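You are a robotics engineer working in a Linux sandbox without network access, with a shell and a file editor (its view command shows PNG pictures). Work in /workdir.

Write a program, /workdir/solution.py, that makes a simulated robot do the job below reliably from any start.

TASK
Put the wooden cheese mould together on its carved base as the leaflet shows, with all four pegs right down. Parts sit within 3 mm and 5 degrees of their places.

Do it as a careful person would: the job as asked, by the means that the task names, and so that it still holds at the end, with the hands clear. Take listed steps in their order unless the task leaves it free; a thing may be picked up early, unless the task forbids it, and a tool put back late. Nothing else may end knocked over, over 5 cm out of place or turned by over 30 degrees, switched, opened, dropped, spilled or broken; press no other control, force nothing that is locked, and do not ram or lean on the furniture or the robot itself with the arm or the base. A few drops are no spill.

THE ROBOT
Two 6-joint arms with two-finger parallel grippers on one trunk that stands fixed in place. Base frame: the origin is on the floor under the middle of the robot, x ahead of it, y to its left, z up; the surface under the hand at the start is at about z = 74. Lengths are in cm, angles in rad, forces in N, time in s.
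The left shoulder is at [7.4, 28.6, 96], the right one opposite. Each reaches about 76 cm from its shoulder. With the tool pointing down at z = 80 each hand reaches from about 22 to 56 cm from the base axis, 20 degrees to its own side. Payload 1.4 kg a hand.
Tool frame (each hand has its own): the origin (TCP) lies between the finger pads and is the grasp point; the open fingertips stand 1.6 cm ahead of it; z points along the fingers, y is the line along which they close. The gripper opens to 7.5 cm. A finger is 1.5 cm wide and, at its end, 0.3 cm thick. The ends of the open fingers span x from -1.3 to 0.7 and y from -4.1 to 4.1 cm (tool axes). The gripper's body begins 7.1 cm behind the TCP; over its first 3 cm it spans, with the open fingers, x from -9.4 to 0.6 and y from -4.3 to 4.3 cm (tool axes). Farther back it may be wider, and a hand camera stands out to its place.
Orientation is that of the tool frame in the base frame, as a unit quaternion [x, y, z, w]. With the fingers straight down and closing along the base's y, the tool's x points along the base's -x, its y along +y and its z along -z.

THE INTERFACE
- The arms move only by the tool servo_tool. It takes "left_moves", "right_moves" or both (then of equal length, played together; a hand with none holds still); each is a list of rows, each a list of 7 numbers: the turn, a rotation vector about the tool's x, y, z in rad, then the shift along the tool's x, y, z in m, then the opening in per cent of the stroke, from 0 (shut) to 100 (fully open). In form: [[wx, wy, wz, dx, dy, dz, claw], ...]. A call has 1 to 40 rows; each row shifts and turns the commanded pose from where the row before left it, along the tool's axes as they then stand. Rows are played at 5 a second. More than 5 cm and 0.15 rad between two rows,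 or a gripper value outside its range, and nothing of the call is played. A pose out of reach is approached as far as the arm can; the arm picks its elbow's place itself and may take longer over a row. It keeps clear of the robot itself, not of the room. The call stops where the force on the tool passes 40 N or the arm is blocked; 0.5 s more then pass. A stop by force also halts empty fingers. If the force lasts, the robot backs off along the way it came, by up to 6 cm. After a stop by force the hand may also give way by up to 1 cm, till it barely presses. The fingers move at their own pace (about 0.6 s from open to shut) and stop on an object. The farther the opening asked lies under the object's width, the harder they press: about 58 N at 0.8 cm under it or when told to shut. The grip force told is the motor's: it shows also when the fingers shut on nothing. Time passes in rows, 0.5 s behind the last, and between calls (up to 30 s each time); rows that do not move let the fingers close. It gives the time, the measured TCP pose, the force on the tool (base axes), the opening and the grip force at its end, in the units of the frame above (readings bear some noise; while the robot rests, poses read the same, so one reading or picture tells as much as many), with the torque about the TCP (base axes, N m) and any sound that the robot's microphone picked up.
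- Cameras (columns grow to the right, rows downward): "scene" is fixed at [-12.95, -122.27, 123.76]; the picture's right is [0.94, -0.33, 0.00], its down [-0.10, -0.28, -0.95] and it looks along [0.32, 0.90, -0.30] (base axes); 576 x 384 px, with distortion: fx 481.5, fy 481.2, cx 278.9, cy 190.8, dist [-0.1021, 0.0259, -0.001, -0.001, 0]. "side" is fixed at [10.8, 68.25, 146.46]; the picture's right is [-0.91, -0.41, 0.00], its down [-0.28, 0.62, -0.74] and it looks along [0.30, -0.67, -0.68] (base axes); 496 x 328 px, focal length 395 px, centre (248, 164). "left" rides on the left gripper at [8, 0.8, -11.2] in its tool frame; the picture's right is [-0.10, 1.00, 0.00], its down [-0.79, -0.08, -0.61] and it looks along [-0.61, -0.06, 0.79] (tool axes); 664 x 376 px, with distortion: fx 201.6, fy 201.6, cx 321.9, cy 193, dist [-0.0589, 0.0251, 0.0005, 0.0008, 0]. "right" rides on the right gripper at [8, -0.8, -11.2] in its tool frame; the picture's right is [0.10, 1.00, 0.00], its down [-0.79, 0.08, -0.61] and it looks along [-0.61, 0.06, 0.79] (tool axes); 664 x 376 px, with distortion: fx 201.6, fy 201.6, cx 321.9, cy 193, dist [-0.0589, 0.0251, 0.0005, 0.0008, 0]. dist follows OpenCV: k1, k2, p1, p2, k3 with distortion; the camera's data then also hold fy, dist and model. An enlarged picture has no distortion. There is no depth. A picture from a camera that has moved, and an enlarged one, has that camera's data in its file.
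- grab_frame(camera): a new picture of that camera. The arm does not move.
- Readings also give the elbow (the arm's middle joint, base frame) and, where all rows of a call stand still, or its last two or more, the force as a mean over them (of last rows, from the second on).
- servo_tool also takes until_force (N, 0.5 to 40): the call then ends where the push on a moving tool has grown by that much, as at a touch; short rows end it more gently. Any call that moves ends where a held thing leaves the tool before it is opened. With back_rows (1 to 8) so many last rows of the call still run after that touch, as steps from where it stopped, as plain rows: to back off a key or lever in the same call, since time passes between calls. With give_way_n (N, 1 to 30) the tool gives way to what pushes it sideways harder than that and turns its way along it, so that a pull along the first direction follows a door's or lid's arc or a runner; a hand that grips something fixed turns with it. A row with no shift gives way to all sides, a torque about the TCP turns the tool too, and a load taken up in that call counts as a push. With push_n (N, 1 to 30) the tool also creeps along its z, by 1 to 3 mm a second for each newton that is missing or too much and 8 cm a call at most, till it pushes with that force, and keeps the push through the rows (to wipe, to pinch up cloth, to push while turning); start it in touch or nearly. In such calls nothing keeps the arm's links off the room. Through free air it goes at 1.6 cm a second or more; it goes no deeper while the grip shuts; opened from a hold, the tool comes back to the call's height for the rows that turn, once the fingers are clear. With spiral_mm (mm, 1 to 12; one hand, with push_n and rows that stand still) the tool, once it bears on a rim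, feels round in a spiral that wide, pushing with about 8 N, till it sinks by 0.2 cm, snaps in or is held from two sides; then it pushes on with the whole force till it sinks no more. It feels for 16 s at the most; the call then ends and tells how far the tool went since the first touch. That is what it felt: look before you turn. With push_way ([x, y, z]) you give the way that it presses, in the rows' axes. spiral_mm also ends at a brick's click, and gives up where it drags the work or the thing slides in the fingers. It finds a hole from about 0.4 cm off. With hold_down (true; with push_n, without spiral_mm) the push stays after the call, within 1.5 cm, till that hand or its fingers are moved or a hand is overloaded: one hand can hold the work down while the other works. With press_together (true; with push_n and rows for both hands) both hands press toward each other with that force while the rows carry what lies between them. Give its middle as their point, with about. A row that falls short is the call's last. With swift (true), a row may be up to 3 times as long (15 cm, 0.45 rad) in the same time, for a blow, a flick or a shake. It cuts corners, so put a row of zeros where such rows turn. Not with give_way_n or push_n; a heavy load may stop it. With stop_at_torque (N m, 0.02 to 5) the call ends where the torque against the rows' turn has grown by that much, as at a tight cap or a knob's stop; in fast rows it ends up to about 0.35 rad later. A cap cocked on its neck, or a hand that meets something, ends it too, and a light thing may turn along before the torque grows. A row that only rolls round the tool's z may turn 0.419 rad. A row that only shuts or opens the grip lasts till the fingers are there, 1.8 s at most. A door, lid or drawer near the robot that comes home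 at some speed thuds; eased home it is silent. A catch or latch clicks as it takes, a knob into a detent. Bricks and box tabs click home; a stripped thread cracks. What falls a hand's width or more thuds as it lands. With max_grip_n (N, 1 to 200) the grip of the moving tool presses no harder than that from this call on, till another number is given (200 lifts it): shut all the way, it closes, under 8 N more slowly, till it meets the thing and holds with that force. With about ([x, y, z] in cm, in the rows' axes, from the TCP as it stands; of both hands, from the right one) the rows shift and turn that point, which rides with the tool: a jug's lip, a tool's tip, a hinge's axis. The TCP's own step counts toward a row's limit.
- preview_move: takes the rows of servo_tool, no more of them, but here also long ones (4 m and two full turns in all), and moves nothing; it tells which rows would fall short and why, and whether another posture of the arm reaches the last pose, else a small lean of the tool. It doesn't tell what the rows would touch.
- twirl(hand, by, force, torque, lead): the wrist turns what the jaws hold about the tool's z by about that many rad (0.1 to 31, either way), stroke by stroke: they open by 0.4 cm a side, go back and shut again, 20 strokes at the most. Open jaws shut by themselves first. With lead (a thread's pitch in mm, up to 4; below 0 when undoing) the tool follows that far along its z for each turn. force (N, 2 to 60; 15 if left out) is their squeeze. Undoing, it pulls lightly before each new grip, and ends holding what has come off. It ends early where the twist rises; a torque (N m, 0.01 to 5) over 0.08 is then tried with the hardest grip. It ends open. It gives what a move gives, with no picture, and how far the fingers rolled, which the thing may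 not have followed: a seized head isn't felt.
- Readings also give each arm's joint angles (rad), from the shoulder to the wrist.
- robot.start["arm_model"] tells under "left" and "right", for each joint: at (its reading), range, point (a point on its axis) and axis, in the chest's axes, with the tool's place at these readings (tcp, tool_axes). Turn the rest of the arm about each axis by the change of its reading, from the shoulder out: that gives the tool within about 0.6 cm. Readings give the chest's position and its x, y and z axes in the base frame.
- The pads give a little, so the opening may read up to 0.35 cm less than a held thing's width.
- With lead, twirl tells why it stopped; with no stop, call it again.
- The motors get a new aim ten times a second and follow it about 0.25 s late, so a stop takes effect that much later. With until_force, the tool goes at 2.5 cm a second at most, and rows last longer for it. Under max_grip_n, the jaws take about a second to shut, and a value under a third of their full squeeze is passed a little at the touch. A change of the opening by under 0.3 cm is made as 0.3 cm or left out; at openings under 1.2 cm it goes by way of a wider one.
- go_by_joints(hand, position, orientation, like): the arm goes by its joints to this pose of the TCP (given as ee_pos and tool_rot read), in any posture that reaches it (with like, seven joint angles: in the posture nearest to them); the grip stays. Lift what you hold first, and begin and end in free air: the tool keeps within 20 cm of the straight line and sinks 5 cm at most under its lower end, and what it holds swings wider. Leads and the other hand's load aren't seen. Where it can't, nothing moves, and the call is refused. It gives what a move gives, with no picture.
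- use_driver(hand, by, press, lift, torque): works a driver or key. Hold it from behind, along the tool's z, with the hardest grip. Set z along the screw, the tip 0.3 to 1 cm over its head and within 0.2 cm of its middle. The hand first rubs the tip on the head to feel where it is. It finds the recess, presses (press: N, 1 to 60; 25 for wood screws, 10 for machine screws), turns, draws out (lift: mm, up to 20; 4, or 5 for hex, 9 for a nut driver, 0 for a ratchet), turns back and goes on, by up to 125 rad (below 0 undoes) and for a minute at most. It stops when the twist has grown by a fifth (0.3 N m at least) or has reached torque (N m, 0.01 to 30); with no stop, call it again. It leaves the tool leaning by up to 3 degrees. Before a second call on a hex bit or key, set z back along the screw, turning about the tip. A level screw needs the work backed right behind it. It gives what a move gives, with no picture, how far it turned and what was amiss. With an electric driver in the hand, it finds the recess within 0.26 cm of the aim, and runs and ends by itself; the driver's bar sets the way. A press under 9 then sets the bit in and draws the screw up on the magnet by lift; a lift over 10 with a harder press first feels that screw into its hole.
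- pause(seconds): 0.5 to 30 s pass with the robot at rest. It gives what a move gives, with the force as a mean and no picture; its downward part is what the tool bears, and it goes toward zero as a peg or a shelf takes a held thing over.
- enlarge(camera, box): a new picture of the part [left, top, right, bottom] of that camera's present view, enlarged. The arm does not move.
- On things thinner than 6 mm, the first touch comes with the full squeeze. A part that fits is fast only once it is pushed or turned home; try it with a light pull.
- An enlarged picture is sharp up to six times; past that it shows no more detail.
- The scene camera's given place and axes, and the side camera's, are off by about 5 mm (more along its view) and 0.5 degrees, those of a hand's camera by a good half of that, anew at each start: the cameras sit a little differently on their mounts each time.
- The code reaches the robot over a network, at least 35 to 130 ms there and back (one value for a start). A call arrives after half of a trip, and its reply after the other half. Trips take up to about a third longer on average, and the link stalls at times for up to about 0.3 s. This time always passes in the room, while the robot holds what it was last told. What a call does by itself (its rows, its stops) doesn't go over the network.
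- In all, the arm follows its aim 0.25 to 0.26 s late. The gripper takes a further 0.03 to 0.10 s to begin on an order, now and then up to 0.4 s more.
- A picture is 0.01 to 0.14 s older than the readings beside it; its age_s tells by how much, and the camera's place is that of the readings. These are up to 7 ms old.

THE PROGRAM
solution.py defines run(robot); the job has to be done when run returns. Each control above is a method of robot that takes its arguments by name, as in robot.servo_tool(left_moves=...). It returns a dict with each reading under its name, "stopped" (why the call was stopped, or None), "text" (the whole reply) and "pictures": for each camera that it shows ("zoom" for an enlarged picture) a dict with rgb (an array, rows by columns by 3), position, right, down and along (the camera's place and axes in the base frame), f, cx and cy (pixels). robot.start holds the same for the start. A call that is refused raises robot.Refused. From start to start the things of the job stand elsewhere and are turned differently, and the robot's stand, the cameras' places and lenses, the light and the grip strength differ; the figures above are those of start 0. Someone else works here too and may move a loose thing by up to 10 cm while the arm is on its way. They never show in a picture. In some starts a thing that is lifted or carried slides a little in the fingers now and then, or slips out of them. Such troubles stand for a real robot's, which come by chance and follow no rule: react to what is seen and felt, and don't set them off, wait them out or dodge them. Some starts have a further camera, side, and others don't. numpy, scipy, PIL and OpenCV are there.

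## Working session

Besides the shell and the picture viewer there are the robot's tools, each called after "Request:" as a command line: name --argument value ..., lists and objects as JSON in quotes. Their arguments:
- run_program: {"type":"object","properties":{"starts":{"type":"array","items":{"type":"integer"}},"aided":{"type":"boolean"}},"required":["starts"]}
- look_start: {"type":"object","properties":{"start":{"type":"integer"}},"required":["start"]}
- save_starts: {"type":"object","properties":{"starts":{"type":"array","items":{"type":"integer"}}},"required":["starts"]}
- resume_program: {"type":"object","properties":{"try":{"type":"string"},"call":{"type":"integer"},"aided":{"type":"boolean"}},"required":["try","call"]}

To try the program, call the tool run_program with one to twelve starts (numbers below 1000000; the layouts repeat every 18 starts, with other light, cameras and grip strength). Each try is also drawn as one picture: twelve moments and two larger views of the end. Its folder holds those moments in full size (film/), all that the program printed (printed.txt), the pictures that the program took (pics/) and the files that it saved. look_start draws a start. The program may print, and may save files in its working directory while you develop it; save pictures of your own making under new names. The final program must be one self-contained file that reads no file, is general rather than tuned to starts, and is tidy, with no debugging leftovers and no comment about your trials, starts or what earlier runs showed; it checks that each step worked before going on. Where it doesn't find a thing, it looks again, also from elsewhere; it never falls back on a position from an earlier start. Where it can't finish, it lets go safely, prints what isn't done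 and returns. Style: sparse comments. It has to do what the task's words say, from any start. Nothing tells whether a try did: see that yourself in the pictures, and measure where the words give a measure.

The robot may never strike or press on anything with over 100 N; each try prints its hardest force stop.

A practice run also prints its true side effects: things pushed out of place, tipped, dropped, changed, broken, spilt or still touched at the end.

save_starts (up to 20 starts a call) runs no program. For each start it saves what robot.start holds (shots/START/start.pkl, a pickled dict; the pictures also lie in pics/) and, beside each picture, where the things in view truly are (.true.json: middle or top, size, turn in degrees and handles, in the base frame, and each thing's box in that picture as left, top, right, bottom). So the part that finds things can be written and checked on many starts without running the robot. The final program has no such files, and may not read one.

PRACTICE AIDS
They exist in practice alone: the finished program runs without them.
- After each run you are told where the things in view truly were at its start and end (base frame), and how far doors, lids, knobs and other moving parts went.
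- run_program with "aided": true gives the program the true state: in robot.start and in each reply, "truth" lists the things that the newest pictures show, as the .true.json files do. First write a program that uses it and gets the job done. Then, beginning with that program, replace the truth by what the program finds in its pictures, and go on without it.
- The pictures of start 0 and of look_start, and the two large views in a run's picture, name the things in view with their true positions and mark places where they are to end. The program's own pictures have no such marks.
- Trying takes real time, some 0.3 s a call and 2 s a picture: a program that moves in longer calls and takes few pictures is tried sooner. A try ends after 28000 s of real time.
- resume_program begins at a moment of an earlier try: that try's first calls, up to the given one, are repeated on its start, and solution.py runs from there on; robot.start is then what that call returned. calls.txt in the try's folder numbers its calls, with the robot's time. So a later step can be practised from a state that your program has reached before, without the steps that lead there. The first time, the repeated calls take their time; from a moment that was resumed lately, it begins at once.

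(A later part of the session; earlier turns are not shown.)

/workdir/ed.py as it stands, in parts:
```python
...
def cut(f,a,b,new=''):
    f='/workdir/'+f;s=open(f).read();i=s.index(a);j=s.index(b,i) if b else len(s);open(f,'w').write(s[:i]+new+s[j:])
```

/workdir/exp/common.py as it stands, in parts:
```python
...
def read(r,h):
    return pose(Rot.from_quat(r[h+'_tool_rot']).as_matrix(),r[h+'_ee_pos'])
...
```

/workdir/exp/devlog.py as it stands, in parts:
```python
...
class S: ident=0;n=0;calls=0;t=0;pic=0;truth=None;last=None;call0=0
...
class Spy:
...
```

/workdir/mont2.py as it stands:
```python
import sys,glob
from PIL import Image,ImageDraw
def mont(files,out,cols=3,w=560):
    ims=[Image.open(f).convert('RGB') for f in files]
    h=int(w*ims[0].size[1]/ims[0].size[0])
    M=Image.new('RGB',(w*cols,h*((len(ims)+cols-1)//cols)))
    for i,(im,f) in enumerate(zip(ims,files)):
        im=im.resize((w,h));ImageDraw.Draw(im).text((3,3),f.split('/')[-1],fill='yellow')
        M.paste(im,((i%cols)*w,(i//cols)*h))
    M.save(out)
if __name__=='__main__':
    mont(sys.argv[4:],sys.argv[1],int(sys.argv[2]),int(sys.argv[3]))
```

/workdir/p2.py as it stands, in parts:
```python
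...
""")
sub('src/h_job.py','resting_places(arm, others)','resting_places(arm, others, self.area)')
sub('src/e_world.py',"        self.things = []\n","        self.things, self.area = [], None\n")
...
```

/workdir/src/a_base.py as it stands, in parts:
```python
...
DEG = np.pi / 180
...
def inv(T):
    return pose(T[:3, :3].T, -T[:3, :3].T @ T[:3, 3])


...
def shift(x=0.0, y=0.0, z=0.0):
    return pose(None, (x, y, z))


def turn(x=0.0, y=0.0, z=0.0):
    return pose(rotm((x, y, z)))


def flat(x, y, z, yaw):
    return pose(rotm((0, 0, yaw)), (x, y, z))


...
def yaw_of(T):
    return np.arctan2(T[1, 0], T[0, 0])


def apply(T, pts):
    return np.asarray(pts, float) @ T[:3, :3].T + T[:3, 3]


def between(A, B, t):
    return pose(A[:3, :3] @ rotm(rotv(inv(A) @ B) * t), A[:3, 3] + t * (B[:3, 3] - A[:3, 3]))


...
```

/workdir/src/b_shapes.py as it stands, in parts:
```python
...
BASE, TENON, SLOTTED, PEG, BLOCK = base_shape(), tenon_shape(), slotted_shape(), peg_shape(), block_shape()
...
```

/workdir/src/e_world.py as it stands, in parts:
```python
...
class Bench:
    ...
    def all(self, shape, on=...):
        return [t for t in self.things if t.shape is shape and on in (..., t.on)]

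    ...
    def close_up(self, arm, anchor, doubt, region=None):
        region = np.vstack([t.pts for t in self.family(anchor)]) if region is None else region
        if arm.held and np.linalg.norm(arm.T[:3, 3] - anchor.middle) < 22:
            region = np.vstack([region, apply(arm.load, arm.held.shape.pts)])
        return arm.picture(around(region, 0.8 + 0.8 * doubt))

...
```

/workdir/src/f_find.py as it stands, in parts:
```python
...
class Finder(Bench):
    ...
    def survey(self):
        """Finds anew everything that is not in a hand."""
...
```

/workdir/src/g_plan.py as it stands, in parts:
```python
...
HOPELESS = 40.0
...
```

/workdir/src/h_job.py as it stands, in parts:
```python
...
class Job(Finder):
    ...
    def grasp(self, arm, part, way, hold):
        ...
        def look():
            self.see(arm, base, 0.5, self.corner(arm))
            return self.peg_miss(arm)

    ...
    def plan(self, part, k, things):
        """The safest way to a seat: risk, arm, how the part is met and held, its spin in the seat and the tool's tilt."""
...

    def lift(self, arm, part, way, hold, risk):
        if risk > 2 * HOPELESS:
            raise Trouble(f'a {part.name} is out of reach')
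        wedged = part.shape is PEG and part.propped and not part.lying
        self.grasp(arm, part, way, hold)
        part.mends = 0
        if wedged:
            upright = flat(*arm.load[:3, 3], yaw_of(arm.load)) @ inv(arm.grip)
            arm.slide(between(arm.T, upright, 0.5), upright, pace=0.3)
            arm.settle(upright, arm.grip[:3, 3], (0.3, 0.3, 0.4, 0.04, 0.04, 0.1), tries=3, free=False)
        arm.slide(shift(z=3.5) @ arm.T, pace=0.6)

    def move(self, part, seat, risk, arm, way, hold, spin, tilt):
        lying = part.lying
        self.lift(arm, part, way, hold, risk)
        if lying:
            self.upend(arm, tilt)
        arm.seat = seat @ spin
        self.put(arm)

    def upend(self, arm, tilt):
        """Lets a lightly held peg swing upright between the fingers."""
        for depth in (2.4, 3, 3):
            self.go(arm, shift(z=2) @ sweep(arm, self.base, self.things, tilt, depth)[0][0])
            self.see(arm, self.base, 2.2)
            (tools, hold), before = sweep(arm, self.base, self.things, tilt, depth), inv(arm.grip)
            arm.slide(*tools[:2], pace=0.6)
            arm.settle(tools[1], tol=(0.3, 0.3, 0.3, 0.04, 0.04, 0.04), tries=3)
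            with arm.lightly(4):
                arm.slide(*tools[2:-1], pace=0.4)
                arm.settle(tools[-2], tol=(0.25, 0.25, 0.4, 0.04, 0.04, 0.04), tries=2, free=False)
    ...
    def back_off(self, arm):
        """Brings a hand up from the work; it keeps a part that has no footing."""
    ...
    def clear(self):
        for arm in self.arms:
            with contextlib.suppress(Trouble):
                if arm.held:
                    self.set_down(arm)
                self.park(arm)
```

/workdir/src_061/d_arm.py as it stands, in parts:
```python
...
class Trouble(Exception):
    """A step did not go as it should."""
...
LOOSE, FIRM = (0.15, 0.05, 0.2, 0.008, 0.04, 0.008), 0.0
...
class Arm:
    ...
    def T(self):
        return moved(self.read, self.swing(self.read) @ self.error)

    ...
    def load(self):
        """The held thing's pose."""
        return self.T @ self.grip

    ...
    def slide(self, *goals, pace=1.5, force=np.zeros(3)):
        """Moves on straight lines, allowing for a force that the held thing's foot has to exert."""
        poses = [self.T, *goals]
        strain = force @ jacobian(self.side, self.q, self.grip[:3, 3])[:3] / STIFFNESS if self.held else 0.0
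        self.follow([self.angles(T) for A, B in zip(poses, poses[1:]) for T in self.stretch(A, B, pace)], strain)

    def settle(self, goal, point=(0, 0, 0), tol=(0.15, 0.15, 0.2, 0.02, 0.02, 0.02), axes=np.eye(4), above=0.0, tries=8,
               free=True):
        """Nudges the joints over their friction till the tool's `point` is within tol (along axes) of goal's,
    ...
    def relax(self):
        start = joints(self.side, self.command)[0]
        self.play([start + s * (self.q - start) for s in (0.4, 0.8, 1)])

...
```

```bash
cd /workdir && cat > meas.py <<'E'
import numpy as np,sys
# start | base x y yaw | 2 tenon, 2 slotted: x y yaw | 4 pegs: x y z
def meas(txt):
    for l in txt.strip().splitlines():
        v=np.array(l.replace('|',' ').split(),float);b=v[1:4];w=v[4:16].reshape(4,3);p=v[16:].reshape(4,3)
        a=np.radians(b[2]);R=np.array([[np.cos(a),np.sin(a)],[-np.sin(a),np.cos(a)]])
        f=lambda q:np.abs((q[:,:2]-b[:2])@R.T)
        dw=np.linalg.norm(f(w)-[[0,5.82]]*1*np.array([[1],[1],[0],[0]])-np.array([[0,0],[0,0],[5.8,0],[5.8,0]]),axis=1)
        dp=np.linalg.norm(np.c_[f(p)-(7.2,5.82),p[:,2]-79.7],axis=1)
        ang=np.abs((w[:,2]-b[2]+45)%90-45)
        print(int(v[0]),'walls mm',(10*dw).round(1),'pegs mm',(10*dp).round(1),'max turn',ang.max())
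if __name__=='__main__': meas(sys.stdin.read())
E
python3 meas.py <<'E'
70|42.3 6.1 -52|46.9 9.6 129 37.7 2.5 -52 38.6 10.6 128 46.0 1.5 129|51.3 4.0 79.8 42.4 15.2 79.8 42.2 -3.1 79.8 33.3 8.1 79.8
71|48.2 -5.4 -79|42.5 -6.5 101 53.9 -4.3 100 47.1 0.4 -79 49.3 -11.2 -79|43.8 -13.5 79.7 55.2 -11.4 79.7 41.1 0.5 79.7 52.6 2.7 79.8
72|41.5 -8.3 174|42.1 -2.5 173 40.8 -14.0 -6 35.7 -7.6 173 47.3 -9.0 -7|47.9 -14.9 79.7 35.0 -1.7 79.8 33.7 -13.3 79.8 49.2 -3.4 79.8
73|47.2 8.9 -71|52.7 10.7 -71 41.8 7.0 -72 45.4 14.4 -71 49.1 3.3 109|50.4 17.5 79.7 44.0 0.2 79.7 55.0 3.9 79.8 39.5 13.8 79.8
74|51.2 1.9 -30|54.0 7.0 -30 48.3 -3.1 150 46.1 4.8 -30 56.3 -1.0 150|60.2 3.4 79.8 54.5 -6.7 79.9 47.8 10.5 79.8 42.1 0.4 79.8
75|44.2 -3.0 127|48.7 0.5 -53 39.5 -6.4 127 40.6 1.7 127 47.6 -7.7 127|43.8 -12.2 79.8 44.4 6.3 79.8 35.2 -0.7 79.8 53.0 -5.2 79.7
76|52.0 -4.8 -104|46.4 -3.4 76 57.6 -6.2 -104 53.4 0.9 76 50.6 -10.4 -104|55.9 -13.2 79.7 44.6 -10.3 79.8 48.1 3.6 79.7 59.4 0.7 79.8
77|51.1 -12.7 90|45.3 -12.7 91 57.0 -12.6 90 51.1 -6.7 -90 51.2 -18.5 91|45.5 -19.9 79.7 57.0 -19.8 79.8 56.9 -5.5 79.8 45.3 -5.6 79.7
78|47.6 -2.4 143|51.1 2.3 -37 44.1 -7.0 143 42.9 1.2 143 52.3 -6.0 -37|45.4 6.6 79.8 56.8 -2.1 79.8 49.8 -11.3 79.9 38.3 -2.7 79.7
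79|46.8 3.5 -170|45.7 9.2 -170 47.8 -2.2 10 52.5 4.6 10 41.0 2.5 10|40.7 -3.4 79.8 38.6 7.9 79.7 52.7 10.5 79.8 54.8 -0.9 79.7
80|37.5 7.3 -174|36.9 13.0 -174 38.1 1.5 6 43.3 7.9 -174 31.7 6.7 -174|45.2 2.3 79.8 44.0 13.8 79.8 29.7 12.3 79.8 31.0 0.7 79.8
81|51.1 3.6 77|45.5 4.9 -103 56.8 2.4 78 49.9 -2.1 77 52.4 9.3 77|58.3 9.4 79.8 47.1 11.9 79.8 55.2 -4.7 79.8 43.9 -2.1 79.8
82|49.2 -2.4 -99|43.5 -1.5 82 55.0 -3.2 82 50.1 3.5 82 48.4 -8.1 82|56.0 3.9 79.7 44.5 5.6 79.7 42.4 -8.5 79.8 53.9 -10.3 79.7
83|38.8 8.8 169|39.9 14.5 169 37.7 3.1 -11 44.5 7.6 -11 33.1 9.9 169|44.7 1.8 79.7 46.9 13.1 79.8 32.8 15.8 79.7 30.7 4.4 79.8
E
```

```text
70 walls mm [0.8 0.2 1.5 1.3] pegs mm [1.  1.9 1.3 1.4] max turn 1.0
71 walls mm [0.2 0.2 1.1 1.1] pegs mm [1.  1.  0.6 1.4] max turn 1.0
72 walls mm [0.1 1.3 1.  1. ] pegs mm [1.6 1.3 1.1 1.8] max turn 1.0
73 walls mm [0.9 1.  0.9 1.2] pegs mm [1.1 0.4 1.4 1.8] max turn 1.0
74 walls mm [1.3 0.4 0.8 0.8] pegs mm [1.9 2.1 1.3 1.3] max turn 0.0
75 walls mm [1.5 1.1 1.3 1.1] pegs mm [1.4 1.6 1.1 1.9] max turn 0.0
76 walls mm [0.5 0.5 0.7 0.3] pegs mm [0.1 1.3 0.1 1.3] max turn 0.0
77 walls mm [0.2 1.3 2.  1. ] pegs mm [2.2 1.6 1.  1. ] max turn 1.0
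78 walls mm [0.5 0.5 1.3 1.3] pegs mm [1.1 1.1 2.2 0.5] max turn 0.0
79 walls mm [0.9 0.3 0.9 0.9] pegs mm [1.3 1.3 2.1 1.3] max turn 0.0
80 walls mm [0.9 0.1 0.3 0.3] pegs mm [1.3 1.2 1.1 1.3] max turn 0.0
81 walls mm [0.7 1.1 1.2 0.5] pegs mm [1.6 1.2 1.1 1.4] max turn 1.0
82 walls mm [0.5 1.2 1.7 1.1] pegs mm [1.2 0.8 1.6 1.4] max turn 1.0
83 walls mm [0.2 0.2 0.9 0.1] pegs mm [1.  1.3 1.  1.4] max turn 0.0
```

Request:
run_program --starts '[84,86,87,211,212,213,214,229]'

```text
start 84: the program ran to its end; ended at 679 s after 415 calls; force stops 0; side effects: none; picture: runs/064_start84/film.png
truly, at the start (base frame, cm): carved mould base middle [49.8, 0.0, 75.0], turned -86.0 degrees; tenon wall middle [41.7, 16.1, 77.0], turned -174.0 degrees; slotted wall middle [47.7, 26.7, 77.0], turned 56.0 degrees; tenon wall middle [44.3, -35.6, 77.0], turned -116.0 degrees; slotted wall middle [59.1, -19.7, 77.0], turned 55.0 degrees; mould peg middle [33.9, 8.5, 78.0], turned -87.0 degrees; mould peg middle [34.1, 4.5, 78.0], turned -87.0 degrees; mould peg middle [34.3, 0.5, 78.0], turned -87.0 degrees; mould peg middle [34.5, -3.5, 78.0], turned -87.0 degrees; peg block middle [34.2, 2.5, 75.6], turned -87.0 degrees; leaflet middle [72.6, 11.4, 87.3], turned -89.0 degrees
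truly, at the end (base frame, cm): carved mould base middle [49.5, 0.0, 75.0], turned -85.0 degrees; tenon wall middle [55.2, 0.5, 78.4], turned 95.0 degrees; slotted wall middle [49.0, 5.9, 78.4], turned 95.0 degrees; tenon wall middle [43.7, -0.4, 78.4], turned -85.0 degrees; slotted wall middle [49.9, -5.8, 78.4], turned 94.0 degrees; mould peg middle [55.8, -6.6, 79.8], turned -40.0 degrees; mould peg middle [44.3, -7.5, 79.9], turned 80.0 degrees; mould peg middle [43.1, 6.7, 79.8], turned -85.0 degrees; mould peg middle [54.6, 7.7, 79.7], turned -26.0 degrees
The mould is put together.

start 86: the program ran to its end; ended at 882 s after 539 calls; force stops 0; side effects: none; picture: runs/064_start86/film.png
truly, at the start (base frame, cm): carved mould base middle [44.1, -2.2, 75.0], turned 32.0 degrees; tenon wall middle [23.9, 32.3, 77.0], turned 103.0 degrees; slotted wall middle [43.0, 33.0, 77.0], turned 135.0 degrees; tenon wall middle [30.0, -36.8, 77.0], turned 135.0 degrees; slotted wall middle [41.4, -22.8, 77.0], turned 67.0 degrees; mould peg middle [25.8, 8.4, 78.0], turned -91.0 degrees; mould peg middle [25.7, 4.4, 78.0], turned -91.0 degrees; mould peg middle [25.7, 0.4, 78.0], turned -91.0 degrees; mould peg middle [25.6, -3.6, 78.0], turned -91.0 degrees; peg block middle [25.7, 2.4, 75.6], turned -91.0 degrees; leaflet middle [71.3, 0.4, 87.3], turned -93.0 degrees
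truly, at the end (base frame, cm): carved mould base middle [44.2, -2.3, 75.0], turned 32.0 degrees; tenon wall middle [41.0, 2.6, 78.4], turned -148.0 degrees; slotted wall middle [49.1, 0.8, 78.4], turned 32.0 degrees; tenon wall middle [47.2, -7.2, 78.4], turned -148.0 degrees; slotted wall middle [39.2, -5.4, 78.4], turned 32.0 degrees; mould peg middle [53.3, -3.4, 79.8], turned -58.0 degrees; mould peg middle [47.1, 6.4, 79.8], turned -133.0 degrees; mould peg middle [35.0, -1.2, 79.7], turned 33.0 degrees; mould peg middle [41.2, -11.0, 79.8], turned -13.0 degrees
Starting over from what is there: a slotted wall slipped out of the right hand
The mould is put together.

start 87: the program ran to its end; ended at 692 s after 418 calls; force stops 0; side effects: none; picture: runs/064_start87/film.png
truly, at the start (base frame, cm): carved mould base middle [47.6, 11.0, 75.0], turned -53.0 degrees; tenon wall middle [31.5, 36.2, 77.0], turned 139.0 degrees; slotted wall middle [43.7, 42.5, 77.0], turned -162.0 degrees; tenon wall middle [48.0, -12.7, 77.0], turned -142.0 degrees; slotted wall middle [35.0, -30.1, 77.0], turned 88.0 degrees; mould peg middle [26.7, 14.5, 78.0], turned -83.0 degrees; mould peg middle [27.2, 10.5, 78.0], turned -83.0 degrees; mould peg middle [27.7, 6.6, 78.0], turned -83.0 degrees; mould peg middle [28.2, 2.6, 78.0], turned -83.0 degrees; peg block middle [27.4, 8.6, 75.6], turned -83.0 degrees
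truly, at the end (base frame, cm): carved mould base middle [47.4, 10.8, 75.0], turned -52.0 degrees; tenon wall middle [42.8, 7.3, 78.4], turned 127.0 degrees; slotted wall middle [43.9, 15.4, 78.4], turned -53.0 degrees; tenon wall middle [52.1, 14.3, 78.4], turned 127.0 degrees; slotted wall middle [51.0, 6.2, 78.4], turned 127.0 degrees; mould peg middle [47.2, 1.6, 79.7], turned -96.0 degrees; mould peg middle [47.7, 20.0, 79.8], turned -52.0 degrees; mould peg middle [56.4, 8.6, 79.8], turned -53.0 degrees; mould peg middle [38.5, 13.0, 79.8], turned -53.0 degrees; peg block middle [27.6, 8.4, 75.6], turned -83.0 degrees
The mould is put together.

start 211: the program ran to its end; ended at 898 s after 529 calls; force stops 0; side effects: mould peg block tipped; mould peg on the floor; picture: runs/064_start211/film.png
truly, at the start (base frame, cm): carved mould base middle [41.8, -1.0, 75.0], turned -79.0 degrees; tenon wall middle [19.6, 13.8, 77.0], turned 90.0 degrees; slotted wall middle [37.9, 21.8, 77.0], turned 132.0 degrees; tenon wall middle [31.9, -41.8, 77.0], turned -111.0 degrees; slotted wall middle [38.6, -21.1, 77.0], turned 70.0 degrees; mould peg middle [25.2, 13.5, 78.0], turned -91.0 degrees; mould peg middle [25.1, 9.5, 78.0], turned -91.0 degrees; mould peg middle [25.1, 5.5, 78.0], turned -91.0 degrees; mould peg middle [25.0, 1.5, 78.0], turned -91.0 degrees; peg block middle [25.1, 7.5, 75.6], turned -91.0 degrees; leaflet middle [69.4, 4.7, 87.3], turned -97.0 degrees
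truly, at the end (base frame, cm): carved mould base middle [41.4, -1.1, 75.0], turned -78.0 degrees; tenon wall middle [47.1, 0.1, 78.4], turned 102.0 degrees; slotted wall middle [40.2, 4.6, 78.4], turned 102.0 degrees; tenon wall middle [35.7, -2.2, 78.4], turned -78.0 degrees; slotted wall middle [42.7, -6.7, 78.4], turned 102.0 degrees; mould peg middle [26.5, -5.8, 74.7], turned -37.0 degrees; mould peg middle [-18.8, -63.2, 0.7], turned 162.0 degrees; mould peg middle [24.5, -21.8, 75.2], turned -26.0 degrees; mould peg middle [29.7, -20.3, 75.6], turned -6.0 degrees; peg block middle [24.0, -17.1, 75.8], turned -4.0 degrees
Starting over from what is there: a tenon wall slipped out of the right hand
Starting over from what is there: a slotted wall slipped out of the right hand
Starting over from what is there: the base is not where it was
Starting over from what is there: not found: peg block
Starting over from what is there: not found: peg block
Not done: not found: peg block; 4 x peg not put in

start 212: the program ran to its end; ended at 660 s after 423 calls; force stops 0; side effects: none; picture: runs/064_start212/film.png
truly, at the start (base frame, cm): carved mould base middle [44.1, -2.2, 75.0], turned 32.0 degrees; tenon wall middle [23.9, 32.3, 77.0], turned 103.0 degrees; slotted wall middle [43.0, 33.0, 77.0], turned 135.0 degrees; tenon wall middle [30.0, -36.8, 77.0], turned 135.0 degrees; slotted wall middle [41.4, -22.8, 77.0], turned 67.0 degrees; mould peg middle [25.8, 8.4, 78.0], turned -91.0 degrees; mould peg middle [25.7, 4.4, 78.0], turned -91.0 degrees; mould peg middle [25.7, 0.4, 78.0], turned -91.0 degrees; mould peg middle [25.6, -3.6, 78.0], turned -91.0 degrees; peg block middle [25.7, 2.4, 75.6], turned -91.0 degrees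; leaflet middle [71.3, 0.4, 87.3], turned -93.0 degrees
truly, at the end (base frame, cm): carved mould base middle [44.1, -2.2, 75.0], turned 33.0 degrees; tenon wall middle [40.9, 2.6, 78.4], turned -148.0 degrees; slotted wall middle [49.0, 0.9, 78.4], turned 33.0 degrees; tenon wall middle [47.2, -7.1, 78.4], turned -147.0 degrees; slotted wall middle [39.1, -5.4, 78.4], turned -147.0 degrees; mould peg middle [53.2, -3.2, 79.7], turned -58.0 degrees; mould peg middle [47.0, 6.5, 79.7], turned -134.0 degrees; mould peg middle [34.9, -1.2, 79.8], turned 32.0 degrees; mould peg middle [41.2, -11.0, 79.8], turned -12.0 degrees
The mould is put together.

start 213: the program ran to its end; ended at 833 s after 505 calls; force stops 0; side effects: none; picture: runs/064_start213/film.png
truly, at the start (base frame, cm): carved mould base middle [47.6, 11.0, 75.0], turned -53.0 degrees; tenon wall middle [31.5, 36.2, 77.0], turned 139.0 degrees; slotted wall middle [43.7, 42.5, 77.0], turned -162.0 degrees; tenon wall middle [48.0, -12.7, 77.0], turned -142.0 degrees; slotted wall middle [35.0, -30.1, 77.0], turned 88.0 degrees; mould peg middle [26.7, 14.5, 78.0], turned -83.0 degrees; mould peg middle [27.2, 10.5, 78.0], turned -83.0 degrees; mould peg middle [27.7, 6.6, 78.0], turned -83.0 degrees; mould peg middle [28.2, 2.6, 78.0], turned -83.0 degrees; peg block middle [27.4, 8.6, 75.6], turned -83.0 degrees
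truly, at the end (base frame, cm): carved mould base middle [47.4, 10.8, 75.0], turned -53.0 degrees; tenon wall middle [42.7, 7.4, 78.4], turned 127.0 degrees; slotted wall middle [43.8, 15.5, 78.4], turned -53.0 degrees; tenon wall middle [52.0, 14.4, 78.4], turned 127.0 degrees; slotted wall middle [50.9, 6.2, 78.4], turned 127.0 degrees; mould peg middle [47.0, 1.7, 79.9], turned -98.0 degrees; mould peg middle [56.3, 8.7, 79.8], turned -52.0 degrees; mould peg middle [47.6, 20.1, 79.8], turned -53.0 degrees; mould peg middle [38.4, 13.0, 79.8], turned -53.0 degrees; peg block middle [27.5, 8.3, 75.6], turned -83.0 degrees
The mould is put together.

start 214: the program ran to its end; ended at 706 s after 436 calls; force stops 0; side effects: none; picture: runs/064_start214/film.png
truly, at the start (base frame, cm): carved mould base middle [42.4, 6.2, 75.0], turned -52.0 degrees; tenon wall middle [30.3, 30.5, 77.0], turned -167.0 degrees; slotted wall middle [49.8, 26.2, 77.0], turned 72.0 degrees; tenon wall middle [22.4, -9.4, 77.0], turned 82.0 degrees; slotted wall middle [37.4, -23.3, 77.0], turned 126.0 degrees; mould peg middle [22.5, 17.3, 78.0], turned -99.0 degrees; mould peg middle [21.8, 13.3, 78.0], turned -99.0 degrees; mould peg middle [21.2, 9.4, 78.0], turned -99.0 degrees; mould peg middle [20.6, 5.4, 78.0], turned -99.0 degrees; peg block middle [21.5, 11.4, 75.6], turned -99.0 degrees
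truly, at the end (base frame, cm): carved mould base middle [42.3, 6.1, 75.0], turned -52.0 degrees; tenon wall middle [46.9, 9.7, 78.4], turned 129.0 degrees; slotted wall middle [38.6, 10.6, 78.4], turned 128.0 degrees; tenon wall middle [37.8, 2.5, 78.4], turned -51.0 degrees; slotted wall middle [46.0, 1.5, 78.4], turned 129.0 degrees; mould peg middle [51.3, 4.1, 79.8], turned -156.0 degrees; mould peg middle [42.4, 15.3, 79.8], turned -142.0 degrees; mould peg middle [42.2, -3.1, 79.8], turned 24.0 degrees; mould peg middle [33.3, 8.1, 79.8], turned -141.0 degrees; peg block middle [21.6, 11.4, 75.6], turned -99.0 degrees
The mould is put together.

start 229: the program ran to its end; ended at 629 s after 379 calls; force stops 0; side effects: none; picture: runs/064_start229/film.png
truly, at the start (base frame, cm): carved mould base middle [41.8, -1.0, 75.0], turned -79.0 degrees; tenon wall middle [19.6, 13.8, 77.0], turned 90.0 degrees; slotted wall middle [37.9, 21.8, 77.0], turned 132.0 degrees; tenon wall middle [31.9, -41.8, 77.0], turned -111.0 degrees; slotted wall middle [38.6, -21.1, 77.0], turned 70.0 degrees; mould peg middle [25.2, 13.5, 78.0], turned -91.0 degrees; mould peg middle [25.1, 9.5, 78.0], turned -91.0 degrees; mould peg middle [25.1, 5.5, 78.0], turned -91.0 degrees; mould peg middle [25.0, 1.5, 78.0], turned -91.0 degrees; peg block middle [25.1, 7.5, 75.6], turned -91.0 degrees; leaflet middle [69.4, 4.7, 87.3], turned -97.0 degrees
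truly, at the end (base frame, cm): carved mould base middle [41.4, -1.0, 75.0], turned -78.0 degrees; tenon wall middle [47.1, 0.2, 78.4], turned 102.0 degrees; slotted wall middle [40.2, 4.7, 78.4], turned 102.0 degrees; tenon wall middle [35.7, -2.2, 78.4], turned -78.0 degrees; slotted wall middle [42.6, -6.7, 78.4], turned 101.0 degrees; mould peg middle [45.6, 7.2, 79.8], turned -61.0 degrees; mould peg middle [37.2, -9.2, 79.8], turned 27.0 degrees; mould peg middle [34.3, 4.8, 79.8], turned -78.0 degrees; mould peg middle [48.6, -6.8, 79.8], turned -78.0 degrees; peg block middle [25.2, 7.3, 75.6], turned -91.0 degrees
The mould is put together.
```

View /workdir/runs/064_start211/film.png

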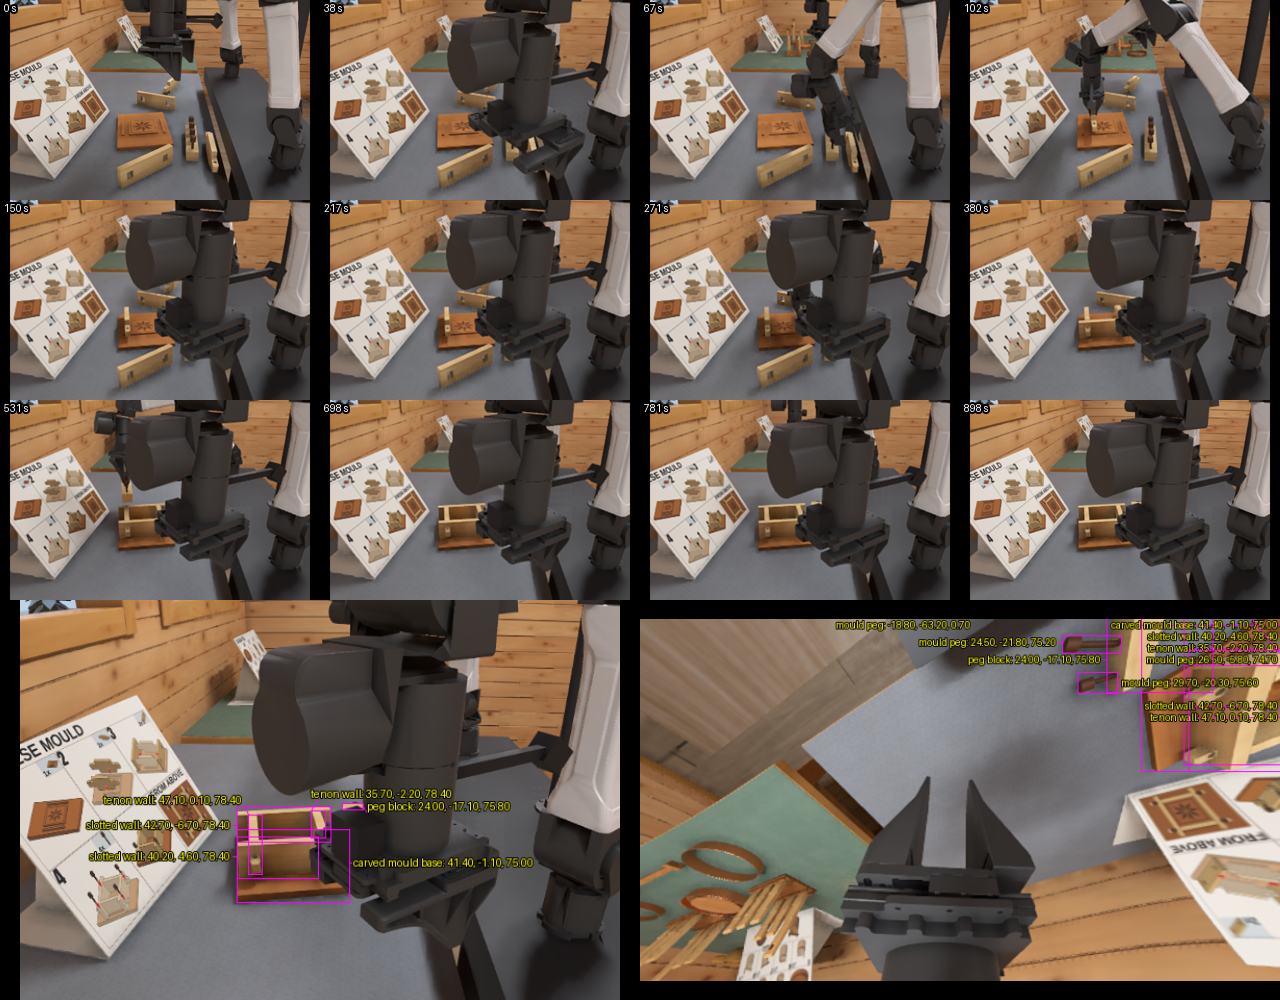

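```bash
cd /workdir && ls runs/064_start211/film; ls runs/064_start211/pics/*.png | xargs -n1 basename | tr '\n' ' ' | cut -c1-2600
```

```text
00_0s.png
01_38s.png
02_67s.png
03_102s.png
04_150s.png
05_217s.png
06_271s.png
07_380s.png
08_531s.png
09_698s.png
10_781s.png
11_898s.png
000_left.png 000_right.png 000_scene.png 000_side.png 006_zoom.png 007_left.png 008_zoom.png 009_zoom.png 016_zoom.png 017_right.png 018_zoom.png 019_zoom.png 026_left.png 027_zoom.png 028_zoom.png 029_zoom.png 036_right.png 037_zoom.png 038_zoom.png 039_zoom.png 047_zoom.png 049_zoom.png 065_zoom.png 067_zoom.png 077_zoom.png 082_zoom.png 092_zoom.png 096_zoom.png 103_zoom.png 110_zoom.png 113_zoom.png 131_left.png 132_zoom.png 133_zoom.png 139_right.png 140_zoom.png 141_zoom.png 142_zoom.png 143_zoom.png 149_left.png 150_zoom.png 151_zoom.png 154_zoom.png 161_zoom.png 163_zoom.png 171_zoom.png 174_zoom.png 181_zoom.png 185_zoom.png 194_zoom.png 199_zoom.png 207_zoom.png 211_zoom.png 214_zoom.png 220_zoom.png 222_zoom.png 231_zoom.png 234_zoom.png 236_zoom.png 238_zoom.png 242_zoom.png 247_zoom.png 254_zoom.png 256_zoom.png 270_left.png 271_zoom.png 272_zoom.png 273_zoom.png 279_right.png 280_zoom.png 281_zoom.png 282_zoom.png 287_left.png 288_zoom.png 289_zoom.png 293_zoom.png 299_zoom.png 301_zoom.png 308_zoom.png 310_zoom.png 316_zoom.png 319_zoom.png 321_zoom.png 323_zoom.png 327_zoom.png 330_zoom.png 337_zoom.png 344_zoom.png 346_zoom.png 354_zoom.png 355_zoom.png 363_left.png 364_zoom.png 365_zoom.png 370_right.png 371_zoom.png 372_zoom.png 373_zoom.png 374_zoom.png 380_left.png 381_zoom.png 386_right.png 387_zoom.png 388_zoom.png 389_zoom.png 390_zoom.png 396_left.png 397_zoom.png 402_right.png 403_zoom.png 404_zoom.png 405_zoom.png 410_left.png 411_zoom.png 417_right.png 418_zoom.png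 419_zoom.png 420_zoom.png 421_zoom.png 426_left.png 431_right.png 432_zoom.png 433_zoom.png 434_zoom.png 440_left.png 441_zoom.png 442_zoom.png 443_zoom.png 444_zoom.png 449_right.png 450_zoom.png 451_zoom.png 452_zoom.png 453_zoom.png 458_left.png 459_zoom.png 465_right.png 466_zoom.png 467_zoom.png 474_left.png 475_zoom.png 476_zoom.png 477_zoom.png 482_right.png 483_zoom.png 484_zoom.png 485_zoom.png 491_left.png 492_zoom.png 497_right.png 498_zoom.png 499_zoom.png 500_zoom.png 501_zoom.png 506_left.png 507_zoom.png 513_right.png 514_zoom.png 515_zoom.png 516_zoom.png 521_left.png 522_zoom.png 523_zoom.png 528_right.png 529_zoom.png 534_left.png 540_right.png 545_left.png 546_zoom.png 547_zoom.png 548_zoom.png 549_zoom.png 554_right.png 555_zoom.png 556_zoom.png 561_left.png 562_zoom.png 563_zoom.png 569_right.png 570_zoom.png 571_zoom.png 
```

```bash
cd /workdir && P=runs/064_start211/pics; python3 mont2.py v/m.jpg 4 380 $P/113_zoom.png $P/131_left.png $P/139_right.png $P/256_zoom.png $P/270_left.png $P/279_right.png $P/287_left.png $P/346_zoom.png $P/354_zoom.png $P/355_zoom.png $P/363_left.png $P/370_right.png
```

```text
(no output)
```

View /workdir/v/m.jpg

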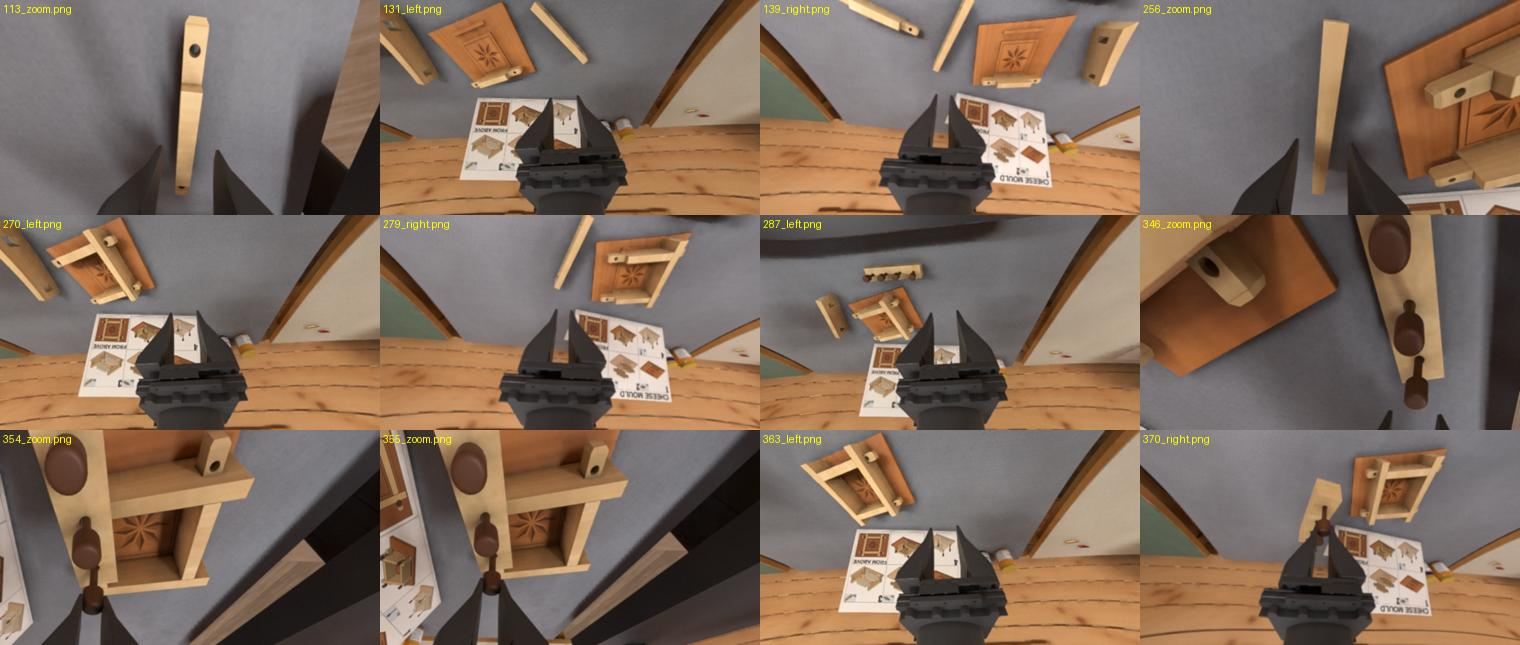

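```bash
cd /workdir && python3 - <<'E'
from ed import *
cut('src/h_job.py',"    def lift(self, arm, part","    def move(self, part",'''    def lift(self, arm, part, way, hold, risk):
        if risk > 2 * HOPELESS:
            raise Trouble(f'a {part.name} is out of reach')
        holder, wedged = part.on, part.shape is PEG and part.propped and not part.lying
        self.grasp(arm, part, way, hold)
        part.mends, top = 0, arm.T[2, 3] + 3.5
        if wedged:
            upright = flat(*arm.load[:3, 3], yaw_of(arm.load)) @ inv(arm.grip)
            arm.slide(between(arm.T, upright, 0.5), upright, pace=0.3)
            arm.settle(upright, arm.grip[:3, 3], (0.3, 0.3, 0.4, 0.04, 0.04, 0.1), tries=3, free=False)
        elif holder is self.block:
            self.draw_peg(arm)
        arm.slide(shift(z=top - arm.T[2, 3]) @ arm.T, pace=0.6)

    def draw_peg(self, arm):
        """Draws the held peg most of the way from the block. If it jams and the block comes along, it is put back."""
        peg, start, error = arm.held, arm.T, arm.error
        arm.slide(shift(z=2.1) @ start, pace=0.6)
        height, arm.slack = arm.T[2, 3], FIRM
        if self.look(arm, self.close_up(arm, self.block, 1), self.block, 1, 0.7) and arm.T[2, 3] > height - 0.6:
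            arm.slack = LOOSE
            return
        arm.error = error
        arm.failures.append(start)
        arm.slide(start, pace=0.4)
        arm.relax()
        arm.held, peg.on, peg.T = None, self.block, self.block.T @ peg.seat
        raise Trouble('a peg jams in the block')

''')
E
cat > exp/e24.py <<'E'
def run(robot):
    spy=Spy(robot);job=S.job=Job(spy);job.survey();out=[]
    rng=np.random.default_rng(int(abs(sum(robot.start['pictures']['scene']['position']))*1e4))
    for n in range(10):
        pegs=sorted(job.all(PEG,job.block),key=lambda t:t.seat[0,3]);peg=pegs[[0,3,0,3,1,0,3,0,3,2][n]]
        risk,arm,way,hold,spin,tilt=job.plan(peg,int(rng.integers(4)),job.things)
        try:
            job.grasp(arm,peg,way,hold)
            a=rng.uniform(0,6.28);m=(0,3,5,5,4,6,0,4,5,0)[n]*DEG
            if m:
                P=shift(*apply(arm.load,(0,0,1.3)));g=P@turn(m*np.cos(a),m*np.sin(a))@inv(P)@arm.T
                arm.slide(g,pace=.3);arm.settle(g,arm.grip[:3,3],(.2,.2,.25,.02,.02,.1),tries=2,free=False)
            start,err=arm.T,arm.error
            arm.slide(shift(z=2.1)@start,pace=.6);h=arm.T[2,3];arm.slack=FIRM;B=job.block.T
            view=job.close_up(arm,job.block,1);tr=[t for t in S.truth if t['name']=='peg block']
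            ok=job.look(arm,view,job.block,1,.7)
            out.append('%d %s peg%+d m%d rise %.1f share %.2f dz %.2f true %s'%(n,arm.name[0],peg.seat[0,3],m/DEG+.1,h-start[2,3],S.last[0],arm.T[2,3]-h,tr and (tr[0]['centre'][2],tr[0]['tilt'])))
            arm.error=err;job.block.T=B;arm.slide(start,pace=.4);arm.relax()
            arm.held,peg.on,peg.T=None,job.block,job.block.T@peg.seat
        except Trouble as e: out.append(str(e))
        job.back_off(arm)
    job.clear();print('\n'.join(out))
E
./mk.sh exp/devlog.py exp/e24.py
```

```text
(no output)
```

Request:
run_program --starts '[211,200]' --aided true

```text
start 211: the program ran to its end; ended at 368 s after 221 calls; force stops 0; side effects: none; picture: runs/065_start211/film.png
truly, at the start (base frame, cm): carved mould base middle [41.8, -1.0, 75.0], turned -79.0 degrees; tenon wall middle [19.6, 13.8, 77.0], turned 90.0 degrees; slotted wall middle [37.9, 21.8, 77.0], turned 132.0 degrees; tenon wall middle [31.9, -41.8, 77.0], turned -111.0 degrees; slotted wall middle [38.6, -21.1, 77.0], turned 70.0 degrees; mould peg middle [25.2, 13.5, 78.0], turned -91.0 degrees; mould peg middle [25.1, 9.5, 78.0], turned -91.0 degrees; mould peg middle [25.1, 5.5, 78.0], turned -91.0 degrees; mould peg middle [25.0, 1.5, 78.0], turned -91.0 degrees; peg block middle [25.1, 7.5, 75.6], turned -91.0 degrees; leaflet middle [69.4, 4.7, 87.3], turned -97.0 degrees
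truly, at the end (base frame, cm): carved mould base middle [41.8, -1.0, 75.0], turned -79.0 degrees; tenon wall middle [19.6, 13.8, 77.0], turned 90.0 degrees; slotted wall middle [37.9, 21.8, 77.0], turned 132.0 degrees; tenon wall middle [31.9, -41.8, 77.0], turned -111.0 degrees; slotted wall middle [38.6, -21.1, 77.0], turned 70.0 degrees; mould peg middle [24.4, 14.3, 78.0], turned -94.0 degrees; mould peg middle [24.5, 10.3, 78.0], turned -91.0 degrees; mould peg middle [24.5, 6.3, 78.0], turned -91.0 degrees; mould peg middle [24.5, 2.2, 78.0], turned -86.0 degrees; peg block middle [24.5, 8.2, 75.6], turned -90.0 degrees
0 l peg-6 m0 rise 2.0 share 0.95 dz -0.02 true (75.6, 0)
1 r peg+6 m3 rise 1.9 share 0.94 dz -0.07 true (75.6, 0)
2 r peg-6 m5 rise 1.5 share 0.97 dz -0.05 true (75.6, 0)
3 l peg+6 m5 rise 1.9 share 0.97 dz -0.02 true (75.6, 0)
4 l peg-2 m4 rise 1.9 share 0.95 dz -0.07 true (75.6, 0)
5 l peg-6 m6 rise 1.9 share 0.95 dz 0.02 true (75.6, 0)
6 l peg+6 m0 rise 1.7 share 0.87 dz -0.04 true (75.6, 0)
7 l peg-6 m4 rise 2.0 share 0.95 dz -0.02 true (75.6, 0)
8 r peg+6 m5 rise 1.7 share 0.89 dz -0.10 true (75.6, 0)
9 l peg+2 m0 rise 1.8 share 0.96 dz -0.04 true (75.6, 0)

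start 200: the program ran to its end; ended at 320 s after 191 calls; force stops 0; side effects: none; picture: runs/065_start200/film.png
truly, at the start (base frame, cm): carved mould base middle [57.3, 6.7, 75.0], turned 6.0 degrees; tenon wall middle [47.2, 29.8, 77.0], turned 80.0 degrees; slotted wall middle [61.6, 24.2, 77.0], turned 67.0 degrees; tenon wall middle [37.6, -24.1, 77.0], turned 103.0 degrees; slotted wall middle [51.0, -22.2, 77.0], turned 100.0 degrees; mould peg middle [36.5, 19.1, 78.0], turned -88.0 degrees; mould peg middle [36.7, 15.1, 78.0], turned -88.0 degrees; mould peg middle [36.8, 11.1, 78.0], turned -88.0 degrees; mould peg middle [36.9, 7.1, 78.0], turned -88.0 degrees; peg block middle [36.7, 13.1, 75.6], turned -88.0 degrees
truly, at the end (base frame, cm): carved mould base middle [57.3, 6.7, 75.0], turned 6.0 degrees; tenon wall middle [47.2, 29.8, 77.0], turned 80.0 degrees; slotted wall middle [61.6, 24.2, 77.0], turned 67.0 degrees; tenon wall middle [37.6, -24.1, 77.0], turned 103.0 degrees; slotted wall middle [51.0, -22.2, 77.0], turned 100.0 degrees; mould peg middle [36.4, 19.6, 78.0], turned -72.0 degrees; mould peg middle [38.5, 16.1, 78.0], turned -44.0 degrees; mould peg middle [40.7, 12.7, 78.0], turned -49.0 degrees; mould peg middle [42.8, 9.4, 78.0], turned -57.0 degrees; peg block middle [39.6, 14.5, 75.6], turned -57.0 degrees
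0 l peg-6 m0 rise 2.0 share 0.95 dz 0.01 true (75.6, 0)
1 l peg+6 m3 rise 1.9 share 0.95 dz 0.02 true (75.6, 0)
2 l peg-6 m5 rise 2.1 share 0.95 dz 0.01 true (75.6, 0)
3 l peg+6 m5 rise 1.8 share 0.96 dz -0.03 true (75.6, 0)
4 l peg-2 m4 rise 1.9 share 0.96 dz -0.02 true (75.6, 0)
5 r peg-6 m6 rise 1.9 share 0.97 dz -0.15 true (75.6, 0)
6 l peg+6 m0 rise 1.8 share 0.96 dz -0.05 true (75.6, 0)
7 l peg-6 m4 rise 1.6 share 0.10 dz 0.00 true (77.0, 11)
the peg block is not where it was
the peg block is not where it was
```

```bash
cd /workdir && cat mk.sh && ls src && wc -l src/*.py && ls runs | tail -8
```

```text
#!/bin/bash
cd /workdir; cat src/*.py "$@" > solution.py; python3 -c "import ast;ast.parse(open('solution.py').read())"
a_base.py
b_shapes.py
c_fit.py
d_arm.py
e_world.py
f_find.py
g_plan.py
h_job.py
i_run.py
  117 src/a_base.py
  170 src/b_shapes.py
  255 src/c_fit.py
  213 src/d_arm.py
  180 src/e_world.py
  241 src/f_find.py
  243 src/g_plan.py
  592 src/h_job.py
    7 src/i_run.py
 2018 total
064_start213
064_start214
064_start229
064_start84
064_start86
064_start87
065_start200
065_start211
```

```bash
cd /workdir && grep -n "draw_peg" -r src && cat exp/e24.py
```

```text
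src/h_job.py:401:            self.draw_peg(arm)
src/h_job.py:404:    def draw_peg(self, arm):
def run(robot):
    spy=Spy(robot);job=S.job=Job(spy);job.survey();out=[]
    rng=np.random.default_rng(int(abs(sum(robot.start['pictures']['scene']['position']))*1e4))
    for n in range(10):
        pegs=sorted(job.all(PEG,job.block),key=lambda t:t.seat[0,3]);peg=pegs[[0,3,0,3,1,0,3,0,3,2][n]]
        risk,arm,way,hold,spin,tilt=job.plan(peg,int(rng.integers(4)),job.things)
        try:
            job.grasp(arm,peg,way,hold)
            a=rng.uniform(0,6.28);m=(0,3,5,5,4,6,0,4,5,0)[n]*DEG
            if m:
                P=shift(*apply(arm.load,(0,0,1.3)));g=P@turn(m*np.cos(a),m*np.sin(a))@inv(P)@arm.T
                arm.slide(g,pace=.3);arm.settle(g,arm.grip[:3,3],(.2,.2,.25,.02,.02,.1),tries=2,free=False)
            start,err=arm.T,arm.error
            arm.slide(shift(z=2.1)@start,pace=.6);h=arm.T[2,3];arm.slack=FIRM;B=job.block.T
            view=job.close_up(arm,job.block,1);tr=[t for t in S.truth if t['name']=='peg block']
            ok=job.look(arm,view,job.block,1,.7)
            out.append('%d %s peg%+d m%d rise %.1f share %.2f dz %.2f true %s'%(n,arm.name[0],peg.seat[0,3],m/DEG+.1,h-start[2,3],S.last[0],arm.T[2,3]-h,tr and (tr[0]['centre'][2],tr[0]['tilt'])))
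            arm.error=err;job.block.T=B;arm.slide(start,pace=.4);arm.relax()
            arm.held,peg.on,peg.T=None,job.block,job.block.T@peg.seat
        except Trouble as e: out.append(str(e))
        job.back_off(arm)
    job.clear();print('\n'.join(out))
```

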